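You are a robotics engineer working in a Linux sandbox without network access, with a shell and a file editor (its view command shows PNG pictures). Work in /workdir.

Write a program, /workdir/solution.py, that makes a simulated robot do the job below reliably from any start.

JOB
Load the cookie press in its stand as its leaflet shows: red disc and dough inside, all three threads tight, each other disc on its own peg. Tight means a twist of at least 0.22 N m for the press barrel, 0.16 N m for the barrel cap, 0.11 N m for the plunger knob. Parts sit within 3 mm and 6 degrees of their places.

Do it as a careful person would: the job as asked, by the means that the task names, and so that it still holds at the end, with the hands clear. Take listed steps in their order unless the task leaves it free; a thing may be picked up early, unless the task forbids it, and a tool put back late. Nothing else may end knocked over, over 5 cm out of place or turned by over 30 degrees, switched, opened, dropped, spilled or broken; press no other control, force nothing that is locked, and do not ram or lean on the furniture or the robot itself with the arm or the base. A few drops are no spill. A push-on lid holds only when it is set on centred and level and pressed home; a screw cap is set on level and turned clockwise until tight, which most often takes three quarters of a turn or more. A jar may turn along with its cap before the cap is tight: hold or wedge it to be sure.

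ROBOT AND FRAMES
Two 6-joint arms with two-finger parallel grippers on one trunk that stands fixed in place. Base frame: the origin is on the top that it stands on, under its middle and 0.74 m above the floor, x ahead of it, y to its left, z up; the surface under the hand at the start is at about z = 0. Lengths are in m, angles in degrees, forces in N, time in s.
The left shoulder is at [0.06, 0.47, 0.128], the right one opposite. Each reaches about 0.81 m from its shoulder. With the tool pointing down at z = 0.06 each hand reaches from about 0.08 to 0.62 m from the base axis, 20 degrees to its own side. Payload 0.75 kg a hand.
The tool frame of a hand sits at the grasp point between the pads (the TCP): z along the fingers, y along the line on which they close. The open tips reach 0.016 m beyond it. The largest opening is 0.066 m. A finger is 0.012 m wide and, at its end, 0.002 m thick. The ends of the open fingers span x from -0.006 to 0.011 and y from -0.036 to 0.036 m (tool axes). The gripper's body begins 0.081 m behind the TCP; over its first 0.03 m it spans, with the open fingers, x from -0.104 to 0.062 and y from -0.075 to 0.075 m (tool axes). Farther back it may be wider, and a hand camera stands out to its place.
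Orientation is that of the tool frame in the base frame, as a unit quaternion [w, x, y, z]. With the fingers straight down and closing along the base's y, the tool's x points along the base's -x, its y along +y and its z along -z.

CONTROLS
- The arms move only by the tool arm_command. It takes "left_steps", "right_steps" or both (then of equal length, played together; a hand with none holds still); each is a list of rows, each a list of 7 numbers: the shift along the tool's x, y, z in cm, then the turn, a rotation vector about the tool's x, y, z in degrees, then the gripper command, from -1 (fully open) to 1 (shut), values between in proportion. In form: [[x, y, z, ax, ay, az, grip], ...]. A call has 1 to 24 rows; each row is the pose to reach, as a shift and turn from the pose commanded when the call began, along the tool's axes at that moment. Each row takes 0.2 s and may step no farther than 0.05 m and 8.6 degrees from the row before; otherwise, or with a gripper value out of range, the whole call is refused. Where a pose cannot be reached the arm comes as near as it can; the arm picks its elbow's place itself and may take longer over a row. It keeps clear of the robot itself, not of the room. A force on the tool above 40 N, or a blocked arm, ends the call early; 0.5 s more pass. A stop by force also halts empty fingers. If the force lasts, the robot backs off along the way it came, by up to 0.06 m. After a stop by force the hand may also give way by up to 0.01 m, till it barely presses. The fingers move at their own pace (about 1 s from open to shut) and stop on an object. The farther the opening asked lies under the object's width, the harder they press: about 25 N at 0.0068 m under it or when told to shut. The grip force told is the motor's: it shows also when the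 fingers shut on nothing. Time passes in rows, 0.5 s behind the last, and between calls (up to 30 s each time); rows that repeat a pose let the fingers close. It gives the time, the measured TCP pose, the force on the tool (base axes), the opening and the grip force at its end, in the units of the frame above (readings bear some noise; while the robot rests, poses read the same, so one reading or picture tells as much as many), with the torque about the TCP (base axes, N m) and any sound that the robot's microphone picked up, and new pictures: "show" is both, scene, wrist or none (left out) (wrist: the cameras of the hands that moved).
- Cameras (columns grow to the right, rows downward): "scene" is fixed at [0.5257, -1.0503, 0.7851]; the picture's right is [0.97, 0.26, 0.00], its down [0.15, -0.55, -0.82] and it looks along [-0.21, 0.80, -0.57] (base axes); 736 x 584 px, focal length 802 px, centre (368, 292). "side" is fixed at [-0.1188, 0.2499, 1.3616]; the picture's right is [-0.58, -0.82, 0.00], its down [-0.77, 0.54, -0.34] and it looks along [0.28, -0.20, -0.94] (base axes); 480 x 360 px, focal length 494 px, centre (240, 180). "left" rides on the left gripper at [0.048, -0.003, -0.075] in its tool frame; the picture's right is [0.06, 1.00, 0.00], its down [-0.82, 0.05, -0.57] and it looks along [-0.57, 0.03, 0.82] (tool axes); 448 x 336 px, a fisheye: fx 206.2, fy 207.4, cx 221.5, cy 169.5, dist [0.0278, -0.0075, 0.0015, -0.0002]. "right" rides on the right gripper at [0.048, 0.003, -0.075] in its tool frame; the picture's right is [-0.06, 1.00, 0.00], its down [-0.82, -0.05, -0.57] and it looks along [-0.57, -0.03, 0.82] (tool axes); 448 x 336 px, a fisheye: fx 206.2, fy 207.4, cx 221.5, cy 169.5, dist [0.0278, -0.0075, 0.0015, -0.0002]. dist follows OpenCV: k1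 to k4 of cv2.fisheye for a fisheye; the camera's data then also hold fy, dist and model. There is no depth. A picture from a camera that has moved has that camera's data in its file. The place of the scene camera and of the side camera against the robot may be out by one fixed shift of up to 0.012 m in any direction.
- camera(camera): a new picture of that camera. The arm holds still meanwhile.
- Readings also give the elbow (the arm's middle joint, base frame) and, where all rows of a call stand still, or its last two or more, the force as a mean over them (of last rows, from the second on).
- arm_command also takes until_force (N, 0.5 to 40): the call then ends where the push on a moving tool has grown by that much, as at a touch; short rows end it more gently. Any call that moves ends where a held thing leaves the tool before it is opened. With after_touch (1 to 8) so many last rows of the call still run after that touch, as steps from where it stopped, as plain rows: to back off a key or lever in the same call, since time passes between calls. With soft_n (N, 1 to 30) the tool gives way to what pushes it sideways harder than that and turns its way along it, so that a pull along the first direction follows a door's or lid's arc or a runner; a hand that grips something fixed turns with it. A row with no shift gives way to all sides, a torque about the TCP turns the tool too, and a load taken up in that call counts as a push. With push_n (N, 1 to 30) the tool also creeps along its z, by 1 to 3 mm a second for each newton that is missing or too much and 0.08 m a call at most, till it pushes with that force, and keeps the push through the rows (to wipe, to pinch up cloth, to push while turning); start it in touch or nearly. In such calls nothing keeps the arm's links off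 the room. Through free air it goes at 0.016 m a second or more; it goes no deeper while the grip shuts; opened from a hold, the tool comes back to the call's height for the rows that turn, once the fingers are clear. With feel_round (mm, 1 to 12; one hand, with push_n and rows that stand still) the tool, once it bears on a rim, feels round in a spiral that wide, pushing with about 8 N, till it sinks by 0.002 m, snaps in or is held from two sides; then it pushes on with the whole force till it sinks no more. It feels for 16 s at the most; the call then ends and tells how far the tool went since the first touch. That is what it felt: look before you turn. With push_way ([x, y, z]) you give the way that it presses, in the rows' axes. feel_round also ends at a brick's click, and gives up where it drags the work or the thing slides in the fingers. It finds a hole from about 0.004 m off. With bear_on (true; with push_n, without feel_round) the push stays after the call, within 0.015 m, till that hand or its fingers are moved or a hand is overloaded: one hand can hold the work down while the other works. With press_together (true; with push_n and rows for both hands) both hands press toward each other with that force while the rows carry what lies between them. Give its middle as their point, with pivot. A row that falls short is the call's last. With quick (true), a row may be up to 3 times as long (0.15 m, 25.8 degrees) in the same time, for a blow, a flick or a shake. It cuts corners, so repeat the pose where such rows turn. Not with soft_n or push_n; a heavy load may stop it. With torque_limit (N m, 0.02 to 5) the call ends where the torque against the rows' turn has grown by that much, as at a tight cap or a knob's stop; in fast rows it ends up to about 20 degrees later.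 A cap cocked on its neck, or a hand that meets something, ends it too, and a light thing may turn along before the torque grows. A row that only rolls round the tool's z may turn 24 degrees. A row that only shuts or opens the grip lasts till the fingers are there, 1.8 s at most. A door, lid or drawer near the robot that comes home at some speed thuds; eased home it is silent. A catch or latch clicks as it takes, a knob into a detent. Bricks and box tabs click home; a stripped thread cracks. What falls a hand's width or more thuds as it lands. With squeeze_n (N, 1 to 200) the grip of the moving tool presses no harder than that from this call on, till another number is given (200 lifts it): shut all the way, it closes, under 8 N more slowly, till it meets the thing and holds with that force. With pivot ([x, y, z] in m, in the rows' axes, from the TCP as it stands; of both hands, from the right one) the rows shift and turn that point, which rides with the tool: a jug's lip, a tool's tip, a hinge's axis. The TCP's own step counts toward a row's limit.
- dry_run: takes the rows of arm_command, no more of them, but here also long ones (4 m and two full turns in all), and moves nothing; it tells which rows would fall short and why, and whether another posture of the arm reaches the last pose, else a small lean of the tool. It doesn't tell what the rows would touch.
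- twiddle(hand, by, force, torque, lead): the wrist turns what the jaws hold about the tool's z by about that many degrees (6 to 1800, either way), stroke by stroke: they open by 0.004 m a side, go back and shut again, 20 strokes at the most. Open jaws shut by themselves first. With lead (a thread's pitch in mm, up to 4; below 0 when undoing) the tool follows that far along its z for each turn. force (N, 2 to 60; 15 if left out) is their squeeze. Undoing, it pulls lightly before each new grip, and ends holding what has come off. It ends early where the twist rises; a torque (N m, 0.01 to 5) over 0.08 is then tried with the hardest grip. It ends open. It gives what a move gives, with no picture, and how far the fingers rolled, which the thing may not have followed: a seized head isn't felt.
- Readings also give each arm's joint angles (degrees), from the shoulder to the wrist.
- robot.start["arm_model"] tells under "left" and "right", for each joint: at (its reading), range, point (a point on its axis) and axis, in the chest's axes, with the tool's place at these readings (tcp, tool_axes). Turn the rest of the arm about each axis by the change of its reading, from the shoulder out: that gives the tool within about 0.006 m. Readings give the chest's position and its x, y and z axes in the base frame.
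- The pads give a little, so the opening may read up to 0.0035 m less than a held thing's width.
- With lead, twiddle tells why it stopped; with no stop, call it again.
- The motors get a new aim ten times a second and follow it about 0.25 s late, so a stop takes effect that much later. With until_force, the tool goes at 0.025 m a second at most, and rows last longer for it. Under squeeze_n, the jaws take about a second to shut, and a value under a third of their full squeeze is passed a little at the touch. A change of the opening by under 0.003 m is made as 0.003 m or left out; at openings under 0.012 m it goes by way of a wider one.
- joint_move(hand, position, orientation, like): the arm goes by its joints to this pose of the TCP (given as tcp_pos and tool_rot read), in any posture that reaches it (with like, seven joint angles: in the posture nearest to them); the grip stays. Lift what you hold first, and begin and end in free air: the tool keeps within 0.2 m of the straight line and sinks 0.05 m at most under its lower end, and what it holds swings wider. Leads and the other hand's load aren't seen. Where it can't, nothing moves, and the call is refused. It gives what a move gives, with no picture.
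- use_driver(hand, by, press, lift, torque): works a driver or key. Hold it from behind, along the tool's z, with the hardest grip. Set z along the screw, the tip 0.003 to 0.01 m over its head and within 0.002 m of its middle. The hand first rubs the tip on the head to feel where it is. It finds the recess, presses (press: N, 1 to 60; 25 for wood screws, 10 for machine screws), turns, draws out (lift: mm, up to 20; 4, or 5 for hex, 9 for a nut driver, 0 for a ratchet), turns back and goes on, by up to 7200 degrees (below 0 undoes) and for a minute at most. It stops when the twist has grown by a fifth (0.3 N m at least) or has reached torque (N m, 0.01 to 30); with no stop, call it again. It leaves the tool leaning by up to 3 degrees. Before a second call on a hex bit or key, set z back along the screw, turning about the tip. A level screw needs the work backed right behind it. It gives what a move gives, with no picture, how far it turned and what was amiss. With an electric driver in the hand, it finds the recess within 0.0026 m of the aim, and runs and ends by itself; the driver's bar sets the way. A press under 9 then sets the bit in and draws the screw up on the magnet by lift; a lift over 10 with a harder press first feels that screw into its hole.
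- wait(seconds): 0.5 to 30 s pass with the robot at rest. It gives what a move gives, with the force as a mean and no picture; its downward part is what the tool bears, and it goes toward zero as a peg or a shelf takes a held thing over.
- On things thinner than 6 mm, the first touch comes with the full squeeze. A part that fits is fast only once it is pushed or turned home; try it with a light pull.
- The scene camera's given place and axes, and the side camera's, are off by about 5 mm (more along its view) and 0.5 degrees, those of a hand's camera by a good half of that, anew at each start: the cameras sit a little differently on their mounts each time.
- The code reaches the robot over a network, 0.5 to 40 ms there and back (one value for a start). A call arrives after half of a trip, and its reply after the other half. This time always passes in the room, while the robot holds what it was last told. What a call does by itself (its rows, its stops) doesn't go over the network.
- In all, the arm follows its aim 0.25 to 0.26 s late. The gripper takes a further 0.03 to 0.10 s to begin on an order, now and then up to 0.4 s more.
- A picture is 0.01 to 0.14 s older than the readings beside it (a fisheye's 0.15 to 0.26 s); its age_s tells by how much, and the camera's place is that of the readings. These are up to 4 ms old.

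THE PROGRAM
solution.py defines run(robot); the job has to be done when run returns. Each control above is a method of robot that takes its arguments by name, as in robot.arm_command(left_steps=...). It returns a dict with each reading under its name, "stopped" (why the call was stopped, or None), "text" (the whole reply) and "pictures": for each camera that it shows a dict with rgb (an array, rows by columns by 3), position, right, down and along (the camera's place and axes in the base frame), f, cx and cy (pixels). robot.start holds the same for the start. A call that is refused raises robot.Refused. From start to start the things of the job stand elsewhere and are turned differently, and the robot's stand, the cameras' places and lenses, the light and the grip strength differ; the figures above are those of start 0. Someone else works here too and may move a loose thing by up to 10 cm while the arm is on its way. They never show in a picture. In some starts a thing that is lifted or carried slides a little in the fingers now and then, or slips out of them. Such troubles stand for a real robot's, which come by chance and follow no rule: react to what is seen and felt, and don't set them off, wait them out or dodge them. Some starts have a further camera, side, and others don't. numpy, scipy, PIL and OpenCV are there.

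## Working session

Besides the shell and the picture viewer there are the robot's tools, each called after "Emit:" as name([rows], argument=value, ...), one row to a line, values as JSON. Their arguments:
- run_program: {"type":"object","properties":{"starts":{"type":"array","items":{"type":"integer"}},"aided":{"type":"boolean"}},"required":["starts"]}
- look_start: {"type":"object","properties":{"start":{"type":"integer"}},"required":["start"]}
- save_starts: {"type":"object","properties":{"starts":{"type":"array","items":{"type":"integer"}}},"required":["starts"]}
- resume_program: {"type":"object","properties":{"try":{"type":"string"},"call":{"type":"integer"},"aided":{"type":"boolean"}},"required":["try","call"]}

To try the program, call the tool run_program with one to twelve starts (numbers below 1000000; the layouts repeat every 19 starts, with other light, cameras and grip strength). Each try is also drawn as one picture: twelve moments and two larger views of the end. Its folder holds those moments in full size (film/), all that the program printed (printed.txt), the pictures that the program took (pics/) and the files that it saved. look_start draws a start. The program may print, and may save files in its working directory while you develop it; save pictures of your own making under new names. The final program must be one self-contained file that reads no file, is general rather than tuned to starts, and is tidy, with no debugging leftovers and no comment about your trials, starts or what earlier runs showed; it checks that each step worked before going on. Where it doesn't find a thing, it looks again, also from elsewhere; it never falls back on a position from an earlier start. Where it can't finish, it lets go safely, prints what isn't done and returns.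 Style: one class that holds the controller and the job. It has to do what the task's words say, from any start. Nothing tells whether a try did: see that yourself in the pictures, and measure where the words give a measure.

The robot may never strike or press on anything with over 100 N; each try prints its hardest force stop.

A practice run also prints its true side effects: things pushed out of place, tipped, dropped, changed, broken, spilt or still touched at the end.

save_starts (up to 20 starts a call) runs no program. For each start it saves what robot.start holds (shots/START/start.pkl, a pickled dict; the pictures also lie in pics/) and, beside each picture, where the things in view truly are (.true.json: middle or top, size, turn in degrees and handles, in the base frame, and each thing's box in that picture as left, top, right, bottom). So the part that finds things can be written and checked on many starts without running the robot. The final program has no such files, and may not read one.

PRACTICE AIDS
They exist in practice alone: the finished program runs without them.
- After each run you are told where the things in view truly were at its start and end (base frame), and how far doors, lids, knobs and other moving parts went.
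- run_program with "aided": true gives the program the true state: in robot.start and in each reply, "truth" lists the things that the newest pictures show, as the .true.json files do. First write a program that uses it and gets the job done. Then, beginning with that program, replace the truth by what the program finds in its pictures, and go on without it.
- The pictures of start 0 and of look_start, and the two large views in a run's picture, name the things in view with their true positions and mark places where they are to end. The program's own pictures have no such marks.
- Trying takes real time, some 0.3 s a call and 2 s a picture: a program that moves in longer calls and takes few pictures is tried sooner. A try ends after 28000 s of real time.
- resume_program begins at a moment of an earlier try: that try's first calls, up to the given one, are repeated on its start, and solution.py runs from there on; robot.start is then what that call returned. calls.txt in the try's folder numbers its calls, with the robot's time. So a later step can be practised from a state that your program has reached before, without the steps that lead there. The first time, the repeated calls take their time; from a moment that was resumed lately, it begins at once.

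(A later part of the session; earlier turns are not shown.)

```bash
cd /workdir && cat src/b_vision2.py src/d_see.py src/d_see2.py
```

```text
def leaflet_shape(eye):
    foot = np.array([[0, LEAFLET_HALF_WIDTH, 0], [0, -LEAFLET_HALF_WIDTH, 0]])
    rise = 0.2 * np.array([LEAFLET_DEPTH, 0, LEAFLET_HEIGHT])
    return [line(foot[0], foot[1], "light", spacing=0.02), line(foot[0] + rise, foot[0], "light", spacing=0.012),
            line(foot[1], foot[1] + rise, "light", spacing=0.012)]


def likely_poses(views, shape, rest, yaws=(0,), bounds=TABLE, cell=0.002, count=4):
    """Where on the table the pictures agree best with a shape that rests in the pose `rest`, best first."""
    curves = shape(apply(inverse(rest), UP))
    marks = [(each.colour.replace("any", "light"), point, np.cross(UP, rest[:3, :3] @ tangent)) for each in curves
             for point, tangent in zip(apply(rest, each.points), each.tangents)]
    marks = [mark for mark in marks if length(mark[2]) > 1e-6]
    marks = marks[::1 + len(marks) // 36]
    border = int(max(length(point[:2]) for _, point, _ in marks) / cell) + 3
    padded = bounds + border * cell * np.array([[-1], [1]])
    grid = table_grid(cell, 0, padded)[border:-border, border:-border]
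    rows, columns = grid.shape[:2]
    scores, weights = np.zeros((len(yaws), rows, columns), np.float32), np.full((rows, columns), 0.05, np.float32)

    def window(image, shift):
        column, row = np.round(shift[:2] / cell).astype(int) + border
        return image[row:row + rows, column:column + columns]

    for view in views:
        planes = {}
        for colour, z in {(colour, round(point[2], 3)) for colour, point, _ in marks}:
            pixels = project(view, table_grid(cell, z, padded))
            image = sample(blurred(channel(view, colour), 0.6), pixels)
            planes[colour, z] = [cv2.Sobel(image, -1, *order, scale=1 / 8) * (sample(view.free, pixels) > 0.99)
                                 for order in ((1, 0), (0, 1))]
        weight = sample(view.free, project(view, grid + rest[2, 3] * UP)) * (0.3 / length(grid - view.pose[:3, 3])) ** 4
        weights += weight
        for score, yaw in zip(scores, yaws):
            total = np.zeros((rows, columns), np.float32)
            for colour, point, inward in marks:
                way = turn_z(yaw) @ inward / length(inward)
                along_x, along_y = (window(image, turn_z(yaw) @ point) for image in planes[colour, round(point[2], 3)])
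                across = cv2.addWeighted(along_x, way[0], along_y, way[1], 0)
                along = cv2.addWeighted(along_x, way[1], along_y, -way[0], 0)
                total += np.clip((across - np.abs(along)) / 4, 0, 1)
            score += weight * cv2.dilate(total, np.ones((3, 3))) / len(marks)
    scores /= weights
    poses = []
    for _ in range(count):
        turned, row, column = np.unravel_index(scores.argmax(), scores.shape)
        poses.append((scores.max(), on_table(*grid[row, column, :2], yaws[turned]) @ rest))
        scores[:, length(grid - grid[row, column]) < 0.02] = 0
    return poses


def candidates(views, name, bounds=TABLE, fallen=False):
    """Where pictures from afar may show a loose part: merits and poses."""
    found = []
    for rest, yaws, odds in resting_poses(name, fallen):
        shape = loose_shape(name, rest)
        for score, guess in likely_poses(views, shape, rest, yaws, bounds, count=8):
            centre = middle(name, guess)
            rim = circle(0.028, min(centre[2], 0.015), None, centre=centre[:2], count=12).points
            showing = [view for view in views if sample(view.free, project(view, rim)[None]).mean() > 0.8]
            fits = [fit([view], shape, guess, AFAR, (4, 2.5, 2.5), pose(centre))
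                    for view in sorted(showing, key=lambda view: length(view.pose[:3, 3] - centre))[:3]]
            if fits:
                scatter = length(np.std([each.pose[:3, 3] for each in fits], axis=0))
                merit = np.mean([each.share for each in fits]) + 0.3 * score - 15 * scatter + odds
                found.append((merit, best_supported(fits).pose))
    return found


def clutter(views):
    """How much detail the pictures show over each cell of the table."""
    grid, total, weights = table_grid(CLUTTER_CELL, 0.025), 0, 0.05
    for view in views:
        pixels = project(view, grid)
        free = (sample(view.free, pixels) > 0.99).astype(np.float32)
        image = np.log(sample(blurred(channel(view, "light"), 0.8), pixels) + 10)
        detail = np.clip(np.hypot(*np.gradient(image)) / 0.06 - 0.5, 0, 1) * free
        weight = cv2.erode(free, np.ones((9, 9))) * (0.3 / length(grid - view.pose[:3, 3])) ** 4
        total, weights = total + weight * np.sqrt(blurred(detail, 4)), weights + weight
    return (total / weights) ** 2


def newcomers(views, before):
    """The points at which the table was bare, as its clutter was `before`, and now isn't: merits and points."""
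    change = clutter(views) - 1.5 * cv2.dilate(before, np.ones((5, 5)))
    peaks = (change == cv2.dilate(change, np.ones((21, 21)))) & (change > 0.15)
    return zip(0.55 + 0.5 * change[peaks], table_grid(CLUTTER_CELL, 0)[peaks])


def closest_match(views, name, guess):
    """The pose near `guess` that close pictures from several sides agree on for a part, and the share of it that fits."""
    guesses, matches, around = [guess], [], middle(name, guess)[:2] + [[-0.045], [0.045]]
    for rest, yaws, _ in resting_poses(name, fallen=True):
        [(_, each)] = likely_poses(views, loose_shape(name, rest), rest, yaws, around, count=1)
        guesses += [each, each @ end_for_end(name)] if name in ("ring", "cap") and len(yaws) > 1 else [each]
    for each in guesses:
        shape, pivot = loose_shape(name, each), pose(middle(name, each))
        frame = fit(views, shape, each, FALLEN, (12, 8, 5, 3, 3), pivot).pose
        fits = [fit([view], shape, frame, VIEWED, (3, 2.5), pivot) for view in views]
        matches.append((frame, sum(one.support for one in fits) / (sum(one.visible for one in fits) + 5)))
    return max(matches, key=lambda match: match[1])

    # ------------------------------------------------------------ seeing

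    def look(self, arm):
        """A picture from a hand's camera, taken at rest."""
        self.note(self.robot.wait(seconds=0.5))
        picture = self.robot.camera(camera=arm.name)["pictures"][arm.name]
        axes = Rotation.from_matrix(np.c_[picture["right"], picture["down"], picture["along"]]).as_matrix()
        view = SimpleNamespace(
            arm=arm, read=arm.read, rgb=picture["rgb"], margin=3 if arm.calibrated else 9,
            seat=inverse(self.forward(arm, arm.read)) @ pose(picture["position"], axes),
            focal=np.array([picture["f"], picture["fy"]]), centre=np.array([picture["cx"], picture["cy"]]),
            lens=np.r_[picture["dist"][::-1], 1.0])
        view.pose = self.camera_pose(view, arm.offsets, arm.mount)
        view.tool = self.tool(arm)
        view.free = open_pixels(view, view.tool, arm.gap)
        view.rgb = balanced(view.rgb, view.free)
        arm.view = view
        return view

    def camera_pose(self, view, offsets, mount):
        return self.forward(view.arm, view.read + offsets) @ view.seat @ nudge(mount)

    def viewpoint(self, arm, target, axes, distance, sight=(-0.27, 0, 0.96)):
        """A clear posture with these tool axes that has a point along `sight` from the camera, or None."""
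        q = self.solve(arm, pose(target - axes @ (CAMERA + distance * np.array(sight)), axes))
        return q if q is not None and abs(q[4]) > 15 * DEG and self.clearance(arm, [q])[0] > 0.025 else None

    def overlook(self, arm, target, distances, pitches=(0, 15, 30, 45, -20), yaw=None):
        """A picture of a point, taken past the fingers and past what they hold."""
        yaw = self.bearing(arm, target) if yaw is None else yaw
        sights = [(-0.1, 0.56, 0.82), (-0.1, -0.56, 0.82)] if arm.held else [(-0.27, 0, 0.96)]
        for aside, pitch, distance, sight in product((0, 30, -30, 60, -60), pitches, distances, sights):
            q = self.viewpoint(arm, target, pointing(yaw + aside * DEG, pitch * DEG), distance, sight)
            if q is not None:
                self.travel(arm, q)
                arm.view = self.without(self.look(arm), [arm.held] if arm.held else [])
                return arm.view
        raise Trouble(f"the {arm.name} camera has no view of {target.round(2)}")

    def without(self, view, names):
        for name in names:
            view = hide(view, apply(self.places[name], hull_points(name)))
        return view

    @staticmethod
    def bearing(arm, point):
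        return heading(point[:2] - arm.shoulder[:2])

    @staticmethod
    def sight_stand(view, guess=None):
        """The stand's pose as one picture shows it, or None."""
        if guess is None:
            guess = stand_guess(view)
            guesses, reaches = [guess, guess @ on_table(0, 0, np.pi)], (14, 10, 6, 4, 2.5, 2.5)
        else:
            guesses, reaches = [guess], (10, 6, 4, 2.5, 2.5)
        fits = [fit([view], stand_shape, each, [0.02] * 3 + [0.08] * 3, reaches) for each in guesses]
        best = best_supported(fits)
        return best if best.support > 85 and best.share > 0.72 else None

    def adjust(self, sightings):
        """Fit joint offsets, camera mounts and the stand's place to its sightings; returns how far each is off."""
        stand = self.stand
        spread = np.r_[np.tile(np.r_[np.array([1, 1, 1.5, 3, 3, 3]) * DEG, 0.002, 0.002, 0.003, [0.4 * DEG] * 3], 2), 1, 1, 1]

        def errors(x):
            frame = on_table(*x[24:26]) @ stand @ on_table(0, 0, x[26])
            rows = []
            for view, seen, weight in sightings:
                own = x[:12] if view.arm is self.arms[0] else x[12:24]
                measured = self.camera_pose(view, own[:6], own[6:]) @ seen
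                error = weight @ np.r_[frame[:3, 3] - measured[:3, 3], as_nudge(frame @ inverse(measured))[3:]]
                rows.append(error / (1 + error @ error / 30) ** 0.25)
            return np.r_[np.concatenate(rows), x / spread]

        start = np.r_[np.concatenate([np.r_[arm.offsets, arm.mount] for arm in self.arms]), 0, 0, 0]
        result = least_squares(errors, start, x_scale=np.minimum(spread, 0.01), max_nfev=12)
        for arm, own in zip(self.arms, result.x[:24].reshape(2, 12)):
            arm.offsets, arm.mount = own[:6], own[6:]
        self.stand = on_table(*result.x[24:26]) @ stand @ on_table(0, 0, result.x[26])
        return np.array([length((self.camera_pose(view, view.arm.offsets, view.arm.mount) @ seen - self.stand)[:2, 3])
                         for view, seen, _ in sightings])

    @staticmethod
    def record(view, sighting):
        """What `adjust` needs of a sighting: the stand in the camera's frame and the weight of that."""
        floor = np.diag([0.00015] * 3 + [0.05 * DEG] * 3) ** 2
        spread = np.linalg.inv(sighting.information + np.eye(6)) + floor
        return view, inverse(view.pose) @ sighting.pose, np.linalg.cholesky(np.linalg.inv(spread)).T

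    def find_stand(self, arm):
        """Look over the table from one place after another till the stand shows whole."""
        targets = [np.array([x, y * arm.side, 0])
                   for x, y in ((0.27, 0), (0.25, 0.12), (0.35, 0), (0.17, 0), (0.3, -0.1), (0.3, 0.25))]
        if self.stand is not None:
            targets.insert(0, self.stand[:3, 3])
        for target in targets:
            for _ in range(2):
                postures = [self.viewpoint(arm, target, pointing(self.bearing(arm, target), pitch * DEG), distance)
                            for pitch in (0, 10, 20, 30) for distance in (0.3, 0.26, 0.34)]
                postures = [q for q in postures if q is not None]
                if not postures:
                    break
                self.travel(arm, postures[0])
                view = self.look(arm)
                sighting = self.sight_stand(view)
                if sighting:
                    return view, sighting
                target = stand_guess(view)[:3, 3]
        raise Trouble("the stand is not to be seen")

    def show_stand(self, arm, sightings):
        """Show a hand's camera the stand from many sides; False if the stand has moved meanwhile."""
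        for spin, pitch, lean in ((0, 10, 25), (60, 30, 10), (115, 5, 0), (60, 0, -15), (0, 40, 0), (0, -8, 0),
                                  (-60, 0, 15), (-115, 5, 0), (-60, 30, -10), (0, 10, -25)):
            target = apply(self.stand, STAND_TOP * UP)
            postures = [self.viewpoint(arm, target, turn_z(self.bearing(arm, target)) @ turn((lean * DEG, 0, 0))
                                       @ pointing(0, (pitch + more) * DEG) @ turn_z(spin * DEG), distance)
                        for more in (0, 8, 16, 24) for distance in (0.23, 0.26, 0.3)]
            postures = [q for q in postures if q is not None]
            if postures:
                self.travel(arm, postures[0])
                view = self.look(arm)
                sighting = self.sight_stand(view, self.stand) or self.sight_stand(view)
                if sighting:
                    sightings.append(self.record(view, sighting))
                    if self.adjust(sightings).max() > 0.012:
                        return False
        return sum(view.arm is arm for view, _, _ in sightings) > 5

    def calibrate(self):
        """Learn how the readings are off. The first arm also looks last, to be sure that the stand kept still."""
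        for _ in range(5):
            sightings = []
            for turn_number, arm in enumerate(self.arms + self.arms[:1]):
                self.park(self.other(arm))
                view, sighting = self.find_stand(arm)
                if not sightings:
                    self.stand = on_table(*sighting.pose[:2, 3], heading(sighting.pose[:, 0]))
                sightings.append(self.record(view, sighting))
                misfits = self.adjust(sightings)
                if turn_number == 2 and misfits[-1] < 0.002 and np.sort(misfits)[-3] < 0.002:
                    return
                if turn_number == 2 or not self.show_stand(arm, sightings):
                    break
                arm.calibrated = True
        raise Trouble("the arms could not be calibrated")

    # ------------------------------------------------------------ finding and measuring things

    def survey(self, shift=0.0):
        """Look over the whole table, note the leaflet and the loose parts that rest as usual, and return the pictures."""
        views = []
        for arm in self.arms:
            self.park(self.other(arm))
            for x, y in ((0.56, 0), (0.5, 0.1), (0.5, 0.3), (0.3, 0.3), (0.3, 0.1), (0.1, 0.1), (0.1, 0.28)):
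                with suppress(Trouble):
                    target = np.array([x + shift, (y + shift) * arm.side, 0])
                    views.append(self.overlook(arm, target, (0.32, 0.36), (0, 10, 20, 30, 40, 50, -20, -30)))
        if self.leaflet is None:
            guesses = likely_poses(views, leaflet_shape, pose(), np.arange(-14, 15, 2) * DEG, LEAFLET_AREA, 0.004)
            fits = [fit(views, leaflet_shape, guess, (0.01, 0.02, 1e-4, 1e-4, 1e-4, 0.05)) for _, guess in guesses]
            self.leaflet = best_supported(fits).pose
        views = [self.table_only(view) for view in views]
        if self.clutter is None:
            self.clutter = clutter(views)
        for name in PARTS:
            if name not in [*self.placed, *self.lost]:
                merit, place = max(candidates(views, name), key=lambda each: each[0], default=(0, None))
                if merit > 0.65:
                    self.note_place(name, place, views)
        discs = [frame[:2, 3] for name, frame in self.places.items() if name in DISCS and self.on_tray(frame)]
        if len(discs) > 1:
            self.rails = np.linalg.svd(discs - np.mean(discs, axis=0))[2][0]
        return views

    def table_only(self, view):
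        """The same view without the leaflet's drawings and the parts that are in their places."""
        across, up = np.meshgrid(np.linspace(-1, 1, 9), np.linspace(0, 1, 7))
        sheet = np.stack([up * LEAFLET_DEPTH, across * LEAFLET_HALF_WIDTH, up * LEAFLET_HEIGHT], axis=-1).reshape(-1, 3)
        return self.without(hide(view, apply(self.leaflet, sheet)), self.placed)

    def note_place(self, name, place, views):
        """The barrel's ends look alike: its foot is where the ring is, or else nearest to where it was."""
        if name == "barrel" and name in self.tight:
            place = max(place, place @ end_for_end(name), key=lambda end: ring_signs(views, end))
        elif name == "barrel" and place[:3, 2] @ self.places.get(name, place)[:3, 2] < 0:
            place = place @ end_for_end(name)
        self.places[name] = place
        self.lost.discard(name)

    def inspect(self, name, guess):
        """Look closely and from three sides at where a part may be, and note how it lies; False if it isn't there."""
        centre, views = middle(name, guess), []
        arm = min(self.arms, key=lambda each: length(each.shoulder - centre))
        distances = max(0.17, 0.11 + PARTS[name].height) + np.array([0, 0.03, 0.07, 0.11])
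        self.park(self.other(arm))
        for aside in (-75, 0, 75):
            with suppress(Trouble):
                views.append(self.overlook(arm, centre, distances, (15, 0, 30, 45), self.bearing(arm, centre) + aside * DEG))
        place, share = closest_match(views, name, guess) if views else (None, 0)
        if found := share > 0.58:
            self.note_place(name, place, views)
        return found

    def pick_out(self, views, name, bounds=TABLE):
        """Inspect the likeliest places at which pictures show a part, whichever way up; False if it is at none."""
        guesses, tried = candidates(views, name, bounds, fallen=True), []
        others = [middle(other, frame)[:2] for other, frame in self.places.items() if other != name]
        guesses += [(merit, pose(point)) for merit, point in newcomers(views, self.clutter)
                    if all(length(point[:2] - each) > 0.04 for each in others)]
        guesses += [(0.6, self.places[name])] if name in self.places else []
        for merit, place in sorted(guesses, key=lambda each: -each[0]):
            centre = middle(name, place)[:2]
            if merit > 0.5 and len(tried) < 5 and all(length(centre - each) > 0.03 for each in tried):
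                tried.append(centre)
                if self.inspect(name, place):
                    return True
        return False

    def take_stock(self):
        views = self.survey()
        for name in PARTS:
            if name not in self.places:
                self.pick_out(views, name)

    def search(self, arm, name):
        """Find a part that isn't where it was: first near there, then all over the table."""
        self.lost.add(name)
        with suppress(Trouble, KeyError):
            centre = middle(name, self.places[name]) * (1, 1, 0)
            views = [self.overlook(arm, centre, (0.3, 0.26, 0.34), yaw=self.bearing(arm, centre) + aside * DEG)
                     for aside in (60, -60)]
            if self.pick_out([self.table_only(view) for view in views], name, centre[:2] + [[-0.16], [0.16]]):
                return
        if not any(self.pick_out(self.survey(shift), name) for shift in (0.0, 0.05, -0.05)):
            raise Trouble(f"the {name} part is not to be seen")

    def fit_part(self, view, name, doubt):
        frame = self.places[name]
        return best_supported(fit([view], loose_shape(name, frame), frame, doubt, reaches)
                              for reaches in ((5, 2.5, 2.5), (14, 8, 4, 2.5, 2.5)))

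    def sight(self, view, name, doubt):
        """A part's pose as a picture shows it, or None if it isn't near its place."""
        seen = self.fit_part(view, name, doubt)
        return seen.pose if shows(name, seen) else None

    def sight_held(self, arm):
        """Measure how the held part sits between the pads, where it may have slid or turned."""
        name, view = arm.held, self.look(arm)
        shape = held_dough_shape(arm.grasp[1, :3], arm.gap) if name == "dough" else loose_shape(name, self.places[name])
        pads, grasp = view.tool @ pose(PAD), pose(-PAD) @ arm.grasp
        fits = [fit([view], shape, pads @ grasp, GRIPPED, (6, 3, 2.5), pads)]
        if fits[0].share < 0.85:
            slides = 0.005 * np.array([(0, 0, 0), (1, 0, 0), (-1, 0, 0), (0, 0, 1), (0, 0, -1), (0, 0, 2)])
            fits += [fit([view], shape, pads @ pose(slide, turn_y(angle * DEG)) @ grasp, GRIPPED, (8, 4, 2.5), pads)
                     for slide, angle in product(slides, (0, -12, 12, -24, 24))]
        changes = [as_nudge(inverse(pads) @ each.pose @ inverse(grasp)) for each in fits]
        best = fits[np.argmax([each.share - 8 * length(x[:3]) - 0.25 * length(x[3:]) for each, x in zip(fits, changes)])]
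        if shows(name, best):
            arm.grasp, self.places[name] = inverse(view.tool) @ best.pose, best.pose

    def sight_rod(self, arm):
        """Measure the plunger's rod across the line of sight of the last picture, and return its place."""
        view, frame = self.without(arm.view, [arm.held]), self.places["plunger"]
        pivot = on_table(*frame[:2, 3], heading(frame[:3, 3] - view.pose[:3, 3]))
        seen = fit([view], rod_shape, frame, (1e-4, 0.003, 1e-4, 1e-4, 1e-4, 1e-4), (9, 5, 2.5, 2.5), pivot)
        if seen.support > 3:
            self.places["plunger"] = seen.pose
        return self.places["plunger"][:3, 3].copy()

    def fit_stand(self, view):
        view, level = self.without(view, self.placed), on_table(*self.stand[:2, 3], heading(self.stand[:, 0]))
        return best_supported(fit([view], stand_shape, level, STANDING, reaches) for reaches in ((3, 2.5, 2.5), (8, 4, 2.5, 2.5)))

    def stand_has_moved(self, arm):
        """Whether the last picture, taken past a held part, shows that the stand isn't at its place."""
        seen = self.fit_stand(self.without(arm.view, [arm.held]))
        return seen.visible > 20 and (seen.share < 0.4 or length((seen.pose - self.stand)[:2, 3]) > 0.008)

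    def track_stand(self, view):
        """Update the place of the stand and of all that is on it; False if it isn't near its place."""
        seen = self.fit_stand(view)
        if seen.share < 0.65 or seen.support < 15:
            return False
        self.move_stand(seen.pose)
        return True

    def move_stand(self, frame):
        stand = on_table(*frame[:2, 3], heading(frame[:, 0]), frame[2, 3])
        for name in self.placed:
            self.places[name] = stand @ inverse(self.stand) @ self.places[name]
        self.stand = stand

    def search_stand(self, arm):
        """Look from farther off for a stand that has been moved, with all that is on it."""
        before = self.stand
        for shift in 0.08 * np.array([(0, 0, 0), (1, 0, 0), (-1, 0, 0), (0, 1, 0), (0, -1, 0)]):
            with suppress(Trouble):
                view = self.overlook(arm, before[:3, 3] + shift, (0.33, 0.3, 0.27), (0, 10, 20, 30, 40))
                guess, best, found = stand_guess(view), 0.65, before
                for each in (guess, guess @ on_table(0, 0, np.pi)):
                    self.move_stand(each)
                    seen = self.fit_stand(view)
                    merit = seen.share + 0.05 * each[:3, 0] @ before[:3, 0]
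                    if seen.support > 35 and merit > best:
                        best, found = merit, seen.pose
                self.move_stand(found)
                if found is not before:
                    return
        raise Trouble("the stand is not to be seen")

    def view_stand(self, arm, point, pitches, yaw=None):
        """A close picture of a point of the stand's frame, wherever the stand may have got to."""
        for distance, aside in ((0.17, 0), (0.2, 0), (0.2, 35), (0.23, -35)):
            target = apply(self.stand, point)
            towards = (self.bearing(arm, target) if yaw is None else yaw) + aside * DEG
            view = self.overlook(arm, target, distance + np.array([0, 0.03, 0.07, 0.11]), pitches, towards)
            if self.track_stand(view):
                return view
            self.search_stand(arm)
        raise Trouble("the stand does not keep its place")

    def sight_placed(self, view, name):
        """Measure a part that is in the stand, and return the middle of its top."""
        seen = self.sight(view, name, SEATED)
        if seen is None:
            raise Trouble(f"the {name} part is not in its place")
        self.places[name][:2, 3] = apply(seen, PARTS[name].height * UP)[:2]
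        return self.places[name][:2, 3].copy()

    def is_seated(self, arm, name):
        """Look whether a part sits in its place, in doubt from a second side. If it lies near it instead, that is noted."""
        part = PARTS[name]
        seat = THREADS[name].seat if name in self.tight else part.seat
        point = np.array([*PEGS.get(name, (WELL_X, 0)), seat + part.height / 2])
        for aside in (0, 50 * DEG * arm.side):
            view = self.view_stand(arm, point, (30, 15, 45, 0), self.bearing(arm, apply(self.stand, point)) + aside)
            self.places[name] = self.home(name, seat)
            if self.shows_seated(view, name):
                return True
        return False

    def shows_seated(self, view, name):
        """The red disc may still hang aslant: the barrel's rim presses it down, or else cannot reach its own seat."""
        frame = self.places[name]
        face = shifted(frame, PARTS[name].height * UP)
        if name == "red":
            return tint(view, "red", face, 0.019) > 0.5
        if name == "dough":
            return tint(view, "red", frame, 0.019) < 0.16 and tint(view, "wood", face, 0.01) > 0.15
        upright, cocked = (self.fit_part(view, name, doubt) for doubt in (UPRIGHT, COCKED))
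        if name == "barrel":
            cocked = best_supported([cocked, *leaning_barrels(view, frame)])
        seen = upright if upright.support > 0.85 * cocked.support else cocked
        if not shows(name, seen):
            return False
        error = (seen.pose - frame)[:3, 3]
        play = 0.0035 if name in ("ring", "barrel") else 0.006
        lowest = -0.0025 if name == "barrel" and name not in self.tight else -0.0045
        highest = 0.0025 if name in self.tight else 0.0045
        if length(error[:2]) < play and lowest < error[2] < highest and tilt(seen.pose) < 5 * DEG:
            return True
        self.places[name] = seen.pose
        return False
```

```bash
cd /workdir && cat src/c_motion.py
```

```text
class CookiePressLoader:
    """Drives both arms through the job."""

    def __init__(self, robot):
        self.robot = robot
        self.arms = [self.describe_arm(name, robot.start) for name in ("left", "right")]
        self.note(robot.start)
        self.stand = None
        self.leaflet = None
        self.clutter = None
        self.places = {}
        self.placed = []
        self.tight = []
        self.turns = dict.fromkeys(THREADS, 0.0)
        self.lost = set()
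        self.trays = []
        self.rails = np.zeros(2)
        self.barrel_end_known = False

    # ------------------------------------------------------------ kinematics
    # Joint angles here are true ones: the readings plus the offsets that calibration finds.

    @staticmethod
    def describe_arm(name, start):
        model = start["arm_model"][name]
        points = np.array(model["point"])
        upper = points[3] - points[1]
        side = np.sign(points[1][1])
        sign = np.where([1, 0, 0, 1, 0, 1], np.sign(model["axis"][0][2]), 1)
        return SimpleNamespace(
            name=name, side=side, sign=sign, shoulder=points[1] + np.round(start["chest position"], 3),
            upper=length(upper), crank=np.arccos(upper[2] / length(upper)) - model["at"][1] * DEG,
            fore=length(points[5] - points[3]), hand=length(model["tcp"] - points[5]),
            limits=np.sort(np.array(model["range"])[JOINTS] * DEG * sign[:, None], axis=1),
            offsets=np.zeros(6), mount=np.zeros(6), calibrated=False, learnt_lag=np.zeros((2, 6)),
            read=None, aim=None, gap=OPENING, push=0.0, twist=0.0, grip=-1.0, held=None, grasp=None, taken=None, view=None)

    @staticmethod
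    def chain(arm, q):
        """The elbow, the wrist and the tool's pose."""
        swing = turn_z(q[0])
        elbow = arm.shoulder + arm.upper * (swing @ turn_y(q[1] + arm.crank))[:, 2]
        fore = swing @ turn_y(q[1] + q[2])
        wrist = elbow + arm.fore * fore[:, 2]
        axes = fore @ turn_z(q[3]) @ turn_y(q[4]) @ turn_z(q[5])
        return elbow, wrist, pose(wrist + arm.hand * axes[:, 2], axes)

    def forward(self, arm, q):
        return self.chain(arm, q)[2]

    @staticmethod
    def reach(arm, bend=LEAST_BEND):
        return np.sqrt(arm.upper ** 2 + arm.fore ** 2 + 2 * arm.upper * arm.fore * np.cos(bend))

    @staticmethod
    def wrist_joints(arm, wrist):
        """The first three joint angles that put the wrist at a point within reach."""
        way = wrist - arm.shoulder
        bend = np.arccos(np.clip((way @ way - arm.upper ** 2 - arm.fore ** 2) / (2 * arm.upper * arm.fore), -1, 1))
        lean = np.arctan2(length(way[:2]), way[2]) - np.arctan2(arm.fore * np.sin(bend), arm.upper + arm.fore * np.cos(bend))
        return np.array([heading(way), lean - arm.crank, bend + arm.crank])

    def solve(self, arm, tool, near=None, bend=LEAST_BEND):
        """Joint angles for a tool pose, in the posture nearest to `near`; None if there are none."""
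        wrist = tool[:3, 3] - arm.hand * tool[:3, 2]
        if length(wrist - arm.shoulder) > self.reach(arm, bend) + 1e-9:
            return None
        first = self.wrist_joints(arm, wrist)
        rest = (turn_z(first[0]) @ turn_y(first[1] + first[2])).T @ tool[:3, :3]
        roll, pitch, spin = heading(rest[:, 2]), np.arccos(np.clip(rest[2, 2], -1, 1)), np.arctan2(rest[2, 1], -rest[2, 0])
        postures = [np.r_[first, roll, pitch, spin], np.r_[first, wrapped(roll + np.pi), -pitch, wrapped(spin + np.pi)]]
        near = np.zeros(6) if near is None else near
        q = min(postures, key=lambda each: abs(each[3] - near[3]))
        return q if (np.abs(q - arm.offsets - arm.limits.mean(1)) < np.ptp(arm.limits, axis=1) / 2 - 2 * DEG).all() else None

    def lag(self, arm, q):
        """How far weight and friction leave each joint from its aim, after a falling and a rising move."""
        def height(q):
            elbow, wrist, tool = self.chain(arm, q)
            return 0.3 * elbow[2] + 0.2 * wrist[2] + 0.5 * tool[2, 3]

        levers = np.array([height(q) - height(q + 1e-4 * e) for e in np.eye(6)]) / 1e-4
        return BARE_LAG + LOAD_LAG * levers + arm.learnt_lag

    @staticmethod
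    def joints(arm):
        return arm.read + arm.offsets

    def tool(self, arm):
        return self.forward(arm, self.joints(arm))

    def other(self, arm):
        return self.arms[arm is self.arms[0]]

    # ------------------------------------------------------------ talking to the robot

    def note(self, reply):
        """Take in a reply's readings; the tool's position sharpens the rounded joint angles."""
        for arm in self.arms:
            q = np.array(reply[arm.name + "_joint angles"])[JOINTS] * DEG * arm.sign
            at = self.forward(arm, q)[:3, 3]
            slopes = np.stack([(self.forward(arm, q + 1e-5 * e)[:3, 3] - at) / 1e-5 for e in np.eye(6)], axis=1)
            arm.read = q + slopes.T @ np.linalg.solve(slopes @ slopes.T + 0.02 * np.eye(3), reply[arm.name + "_tcp_pos"] - at)
            arm.gap = reply[arm.name + "_finger_gap"]
            arm.push, arm.twist = reply[arm.name + "_wrist_force"][2], reply[arm.name + "_wrist_torque"][2]
            if arm.aim is None:
                arm.aim = arm.read - self.lag(arm, arm.read).mean(0)
        for arm in self.arms:
            if arm.held and arm.gap < 0.6 * PARTS[arm.held].width:
                name, arm.held = arm.held, None
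                self.lose(name)
                raise Trouble(f"the {name} part slipped from the fingers")
            if arm.held:
                self.places[arm.held] = self.tool(arm) @ arm.grasp

    def lose(self, name):
        """Note that a part has to be looked for, first on the table under its last place."""
        self.lost.add(name)
        self.places[name] = on_table(*self.places[name][:2, 3])

    def send(self, arm, aims, **options):
        """Play joint aims, in the readings' terms, as rows. Returns why they ended early, or None."""
        fine = [arm.aim]
        for q in aims:
            step = as_nudge(inverse(self.forward(arm, fine[-1])) @ self.forward(arm, q))
            fine.extend(np.linspace(fine[-1], q, 2 + int(max(length(step[:3]) / 0.04, length(step[3:]) / (7.5 * DEG))))[1:])
        for first in range(1, len(fine), 24):
            batch = fine[first:first + 24]
            origin = inverse(self.forward(arm, arm.aim))
            steps = [as_nudge(origin @ self.forward(arm, q)) for q in batch]
            rows = [[*(100 * step[:3]).tolist(), *(step[3:] / DEG).tolist(), arm.grip] for step in steps]
            reply = self.robot.arm_command(**{arm.name + "_steps": rows}, **options)
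            ended = reply["stopped"] or ("out of reach" if "out of reach" in reply["text"] else None)
            arm.aim = None if ended else batch[-1]
            self.note(reply)
            if ended:
                return ended
        return None

    def follow(self, arm, path, free=True, **options):
        """Move through true joint angles, aiming each joint ahead by its friction.

        In free air the friction is learnt from where the joints come to rest.
        """
        aims, aim, at, rising = [], arm.aim, arm.read, np.full(6, -1)
        for q in path:
            q = q - arm.offsets
            moves = np.abs(q - at) > np.array([0.025, 0.025, 0.04, 0.08, 0.06, 0.25]) * DEG
            rising = np.where(moves, q > at, rising)
            aim = np.where(moves, q - self.lag(arm, q)[rising, np.arange(6)], aim)
            at = np.where(moves, q, at)
            aims.append(aim)
        ended = self.send(arm, aims + aims[-1:], **options)
        if free and ended:
            raise Trouble(f"the {arm.name} arm was stopped: {ended}")
        if free:
            joints = np.flatnonzero(rising >= 0)
            arm.learnt_lag[rising[joints], joints] += 0.8 * (arm.read - at)[joints]
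            arm.learnt_lag = np.clip(arm.learnt_lag, -1.5 * DEG, 1.5 * DEG)
        return ended

    def straight(self, arm, q, goal, step=0.02):
        """Joint angles along a straight line of the tool from `q` to a pose; None if out of reach.

        A wrist that is nearly stretched turns its joints fast, and needs finer steps.
        """
        start = self.forward(arm, q)
        way = as_nudge(inverse(start) @ goal)
        fewest = int(np.ceil(max(length(way[:3]) / step, length(way[3:]) / (5 * DEG), 1)))
        for count in (fewest, 4 * fewest):
            path = [q]
            for k in range(1, count + 1):
                path.append(self.solve(arm, start @ nudge(way * k / count), path[-1], bend=0.5 * LEAST_BEND))
                if path[-1] is None or np.abs(path[-1] - path[-2]).max() > 25 * DEG:
                    break
            else:
                return path[1:]
        return None

    def glide(self, arm, goal, step=0.02, free=True):
        path = self.straight(arm, self.joints(arm), goal, step)
        if path is None:
            raise Trouble(f"the {arm.name} arm cannot reach {goal[:3, 3].round(3)}")
        return self.follow(arm, path, free)

    def miss(self, arm, goal, point=(0, 0, 0)):
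        """Where a point that rides with the tool is, against where it would be at the goal."""
        return apply(self.tool(arm), point) - apply(goal, point)

    def settle(self, arm, goal, within=0.0007, point=(0, 0, 0), back=0.012 * UP):
        """Bring a point of the tool to rest at its goal; its height counts less.

        Small corrections make the joints stick and jump, so each new try backs off and comes in again.
        """
        for attempt in range(6):
            path = [self.joints(arm)]
            if attempt or (self.miss(arm, goal) @ back < 0.5 * back @ back):
                path += self.straight(arm, path[0], shifted(goal, back)) or []
                path.append(path[-1])
            approach = self.straight(arm, path[-1], goal, 0.005)
            if approach is None:
                raise Trouble(f"the {arm.name} arm cannot reach {goal[:3, 3].round(3)}")
            self.follow(arm, path[1:] + approach)
            if length(self.miss(arm, goal, point) * (1, 1, 0.3)) < within * (1 + 0.15 * attempt):
                break

    def press(self, arm, depth):
        """Aim lower by `depth`, whatever the tool is touching."""
        q = self.joints(arm)
        lower = self.solve(arm, shifted(self.tool(arm), -depth * UP), q, bend=0)
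        self.send(arm, [arm.aim + (0 if lower is None else lower - q)] * 2)

    def sink(self, arm, goal, step=0.005, push=np.inf):
        """Go down to a pose, and press on a little, up to `push`, if the tool stays high. Returns how high it stays."""
        if self.miss(arm, goal)[2] > 0.004:
            self.glide(arm, goal, step, free=False)
        for _ in range(3):
            if 0.001 < self.miss(arm, goal)[2] < 0.008 and arm.push < push:
                self.press(arm, min(self.miss(arm, goal)[2], 0.002))
        return self.miss(arm, goal)[2]

    def swing(self, arm, q, splits=2):
        """Go to joint angles by the joints; this also tells exactly where the arm is aimed."""
        if q is None:
            raise Trouble(f"the {arm.name} arm's goal is out of its reach")
        arm.learnt_lag[:] = 0
        aim = q - arm.offsets - self.lag(arm, q)[(q > self.joints(arm)).astype(int), np.arange(6)]
        tool = self.forward(arm, aim)
        try:
            reply = self.robot.joint_move(
                hand=arm.name, position=tool[:3, 3].tolist(),
                orientation=np.roll(Rotation.from_matrix(tool[:3, :3]).as_quat(), 1).tolist(),
                like=np.insert(aim * arm.sign / DEG, 2, 0).tolist())
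        except self.robot.Refused:
            if splits:
                for stop in ((self.joints(arm) + q) / 2, q):
                    self.swing(arm, stop, splits - 1)
            else:
                self.follow(arm, [q])
            return
        arm.aim = None
        self.note(reply)
        if reply["stopped"] or np.abs(self.joints(arm) - q).max() > 20 * DEG:
            raise Trouble(f"the {arm.name} arm did not arrive: {reply['stopped']}")
        arm.aim = aim

    def set_fingers(self, arm, gap, squeeze=200):
        arm.grip = float(np.clip(1 - 2 * gap / OPENING, -1, 1))
        return self.send(arm, [arm.aim] * 4, squeeze_n=squeeze)

    # ------------------------------------------------------------ keeping clear

    def spheres(self, arm, q, gap=None):
        """Spheres that cover the arm, the hand and what it holds."""
        elbow, wrist, tool = self.chain(arm, q)
        finger = FINGER_SPHERES + (0, (arm.gap if gap is None else gap) / 2, 0, 0)
        local = [BODY_SPHERES, np.stack([finger, finger * (1, -1, 1, 1)], axis=1).reshape(-1, 4)]
        if arm.held:
            part = PARTS[arm.held]
            heights = np.linspace(0.008, part.height - 0.008, 1 + int(part.height / 0.025))
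            rim = circle(part.radius - 0.008, 0, None, count=8).points
            points = apply(arm.grasp, (rim + heights[:, None, None] * UP).reshape(-1, 3))
            local.append(np.c_[points, np.full(len(points), 0.009)])
        local = np.vstack(local)
        corner = arm.shoulder + arm.upper * (turn_z(q[0]) @ turn_y(q[1]))[:, 2]
        return np.vstack([np.r_[corner, 0.02], np.c_[np.linspace(elbow, wrist, 8)[:-1], np.full(7, 0.04)],
                          np.c_[apply(tool, local[:, :3]), local[:, 3]]])

    def clearance(self, arm, path, ignore=(), gap=None, landing=False):
        """For each posture of a path, the least distance of the arm from the room and the robot.

        When `landing`, the fingertips and what they hold may come down to the table or the stand.
        Till the leaflet has been seen, the whole back of the table counts as taken up by it.
        """
        own = np.array([self.spheres(arm, q, gap) for q in path])
        excused = 0.02 * landing * (own[..., 3] < 0.01)
        points, other = own[..., :3], self.other(arm)

        def from_box(frame, half, top):
            local = apply(inverse(frame), points)
            return length(np.maximum(np.abs(local) - (*half, top), 0))

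        def from_post(centre, radius, top):
            return np.hypot(np.maximum(length(points[..., :2] - centre[:2]) - radius, 0), np.maximum(points[..., 2] - top, 0))

        rooms = [points[..., 2] + excused, ROOM[0] - points[..., 0], ROOM[1] - points[..., 1]]
        for each in self.arms:
            rooms += [from_post(each.shoulder, 0.105, 0.015), from_post(each.shoulder, 0.07, 0.15)]
        balls = MAST_SPHERES if "arm" in ignore else np.vstack([MAST_SPHERES, self.spheres(other, self.joints(other))])
        rooms.append((length(points[:, :, None] - balls[:, :3]) - balls[:, 3]).min(-1))
        leaflet = on_table(TABLE_BACK, 0) if self.leaflet is None else self.leaflet
        ahead, aside, up = np.moveaxis(apply(inverse(leaflet), points), -1, 0)
        before = (up * LEAFLET_DEPTH - ahead * LEAFLET_HEIGHT) / np.hypot(LEAFLET_DEPTH, LEAFLET_HEIGHT)
        beside = 0 if self.leaflet is None else np.maximum(np.abs(aside) - LEAFLET_HALF_WIDTH, 0)
        rooms.append(np.hypot(np.maximum(np.maximum(before, up - LEAFLET_HEIGHT), 0), beside))
        rooms.append(np.maximum(points[..., 1] - TABLE[0, 1] + 0.04, points[..., 2] - 0.16))
        if not self.places:
            rooms.append(points[..., 2] - 0.09)
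        if self.stand is not None and "stand" not in ignore:
            rooms.append(from_box(self.stand, STAND_HALF, STAND_TOP) + excused)
            rooms += [from_post(apply(self.stand, (*peg, 0)), BOSS_RADIUS, PEG_TOP)
                      for name, peg in PEGS.items() if name + " peg" not in ignore]
        for name, frame in self.places.items():
            if name not in ignore and name != arm.held:
                part = PARTS[name]
                local = apply(inverse(frame), points)
                beyond = np.abs(local[..., 2] - part.height / 2) - part.height / 2
                rooms.append(np.hypot(np.maximum(length(local[..., :2]) - part.radius, 0), np.maximum(beyond, 0)))
        return (np.min(rooms, axis=0) - own[..., 3]).min(1)

    def raised(self, arm, q, rise, tuck=0.0):
        """A posture with the wrist higher by `rise`, and drawn in by `tuck` (below 0: out) or as far as that needs."""
        way = self.chain(arm, q)[1] - arm.shoulder + rise * UP
        out = min(length(way[:2]) - tuck, np.sqrt(max(self.reach(arm) ** 2 - way[2] ** 2, 0)))
        first = self.wrist_joints(arm, arm.shoulder + turn_z(q[0]) @ (max(out, 0.15), 0, way[2]))
        pitch = q[4] + (q[1] + q[2] - first[1] - first[2]) * np.cos(q[3])
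        return np.r_[first, q[3], np.clip(pitch, *(arm.limits[4] + (6 * DEG, -6 * DEG))), q[5]]

    def travel(self, arm, goal, margin=0.025):
        """Go to a posture: up, across and down, as low as keeps clear of everything.

        Loose parts may have been moved, so a long way leads over the tallest of them.
        """
        if goal is None:
            raise Trouble(f"the {arm.name} arm's goal is out of its reach")
        start = self.joints(arm)
        first, last = (self.forward(arm, q)[:3, 3] for q in (start, goal))
        heights = first[2], last[2]
        tops = [top(name, frame) + 0.015 for name, frame in self.places.items() if name != arm.held and not self.on_stand(frame)]
        floor = max(tops, default=0) if length((last - first)[:2]) > 0.05 else 0
        ends = np.minimum(self.clearance(arm, [start, goal]) - 0.004, margin)
        best, route = -np.inf, None
        for tuck, level in [(t, z) for t in (0, 0.08, -0.05) for z in (0.0, 0.09, 0.13, 0.17, 0.21, 0.25, 0.3, 0.35)]:
            up, down = ([self.raised(arm, q, max(level - z, 0) * share, tuck * share ** (2 if tuck > 0 else 1))
                         for share in np.linspace(0, 1, 2 + int((max(level - z, 0) + 2 * abs(tuck)) / 0.025))]
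                        for q, z in zip((start, goal), heights))
            across = np.linspace(up[-1], down[-1], 3 + int(length(up[-1] - down[-1]) / (4 * DEG)))
            travelled = np.array([self.forward(arm, q)[:3, 3] for q in across])
            wanted = np.minimum(ends[0] + 0.3 * length(travelled - first), ends[1] + 0.3 * length(travelled - last))
            wanted = np.minimum(wanted, margin)
            lowest = min((self.spheres(arm, q) @ (0, 0, 1, -1)).min() for q in across)
            spare = min((self.clearance(arm, across) - wanted).min(), self.clearance(arm, up).min() - ends[0],
                        self.clearance(arm, down).min() - ends[1], 0.1 * (lowest - floor))
            if spare > best:
                best, route = spare, (up, down)
            if spare >= 0:
                break
        if best < -0.6 * margin:
            raise Trouble(f"the {arm.name} arm has no clear way")
        up, down = route
        if np.abs(up[-1] - start).max() > DEG:
            self.follow(arm, up[1:])
        parts = 1 + int(abs(down[-1][0] - up[-1][0]) / (60 * DEG))
        for q in np.linspace(up[-1], down[-1], parts + 1)[1:]:
            self.swing(arm, q)
        if np.abs(down[-1] - goal).max() > DEG:
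            self.follow(arm, down[-2::-1])

    def park(self, arm):
        """Draw an arm back to its own side of the table."""
        q = self.solve(arm, pose(arm.shoulder + (0.22, -0.06 * arm.side, 0.14), pointing(-15 * DEG * arm.side)))
        if np.abs(q - self.joints(arm)).max() > 5 * DEG:
            self.travel(arm, q)
```

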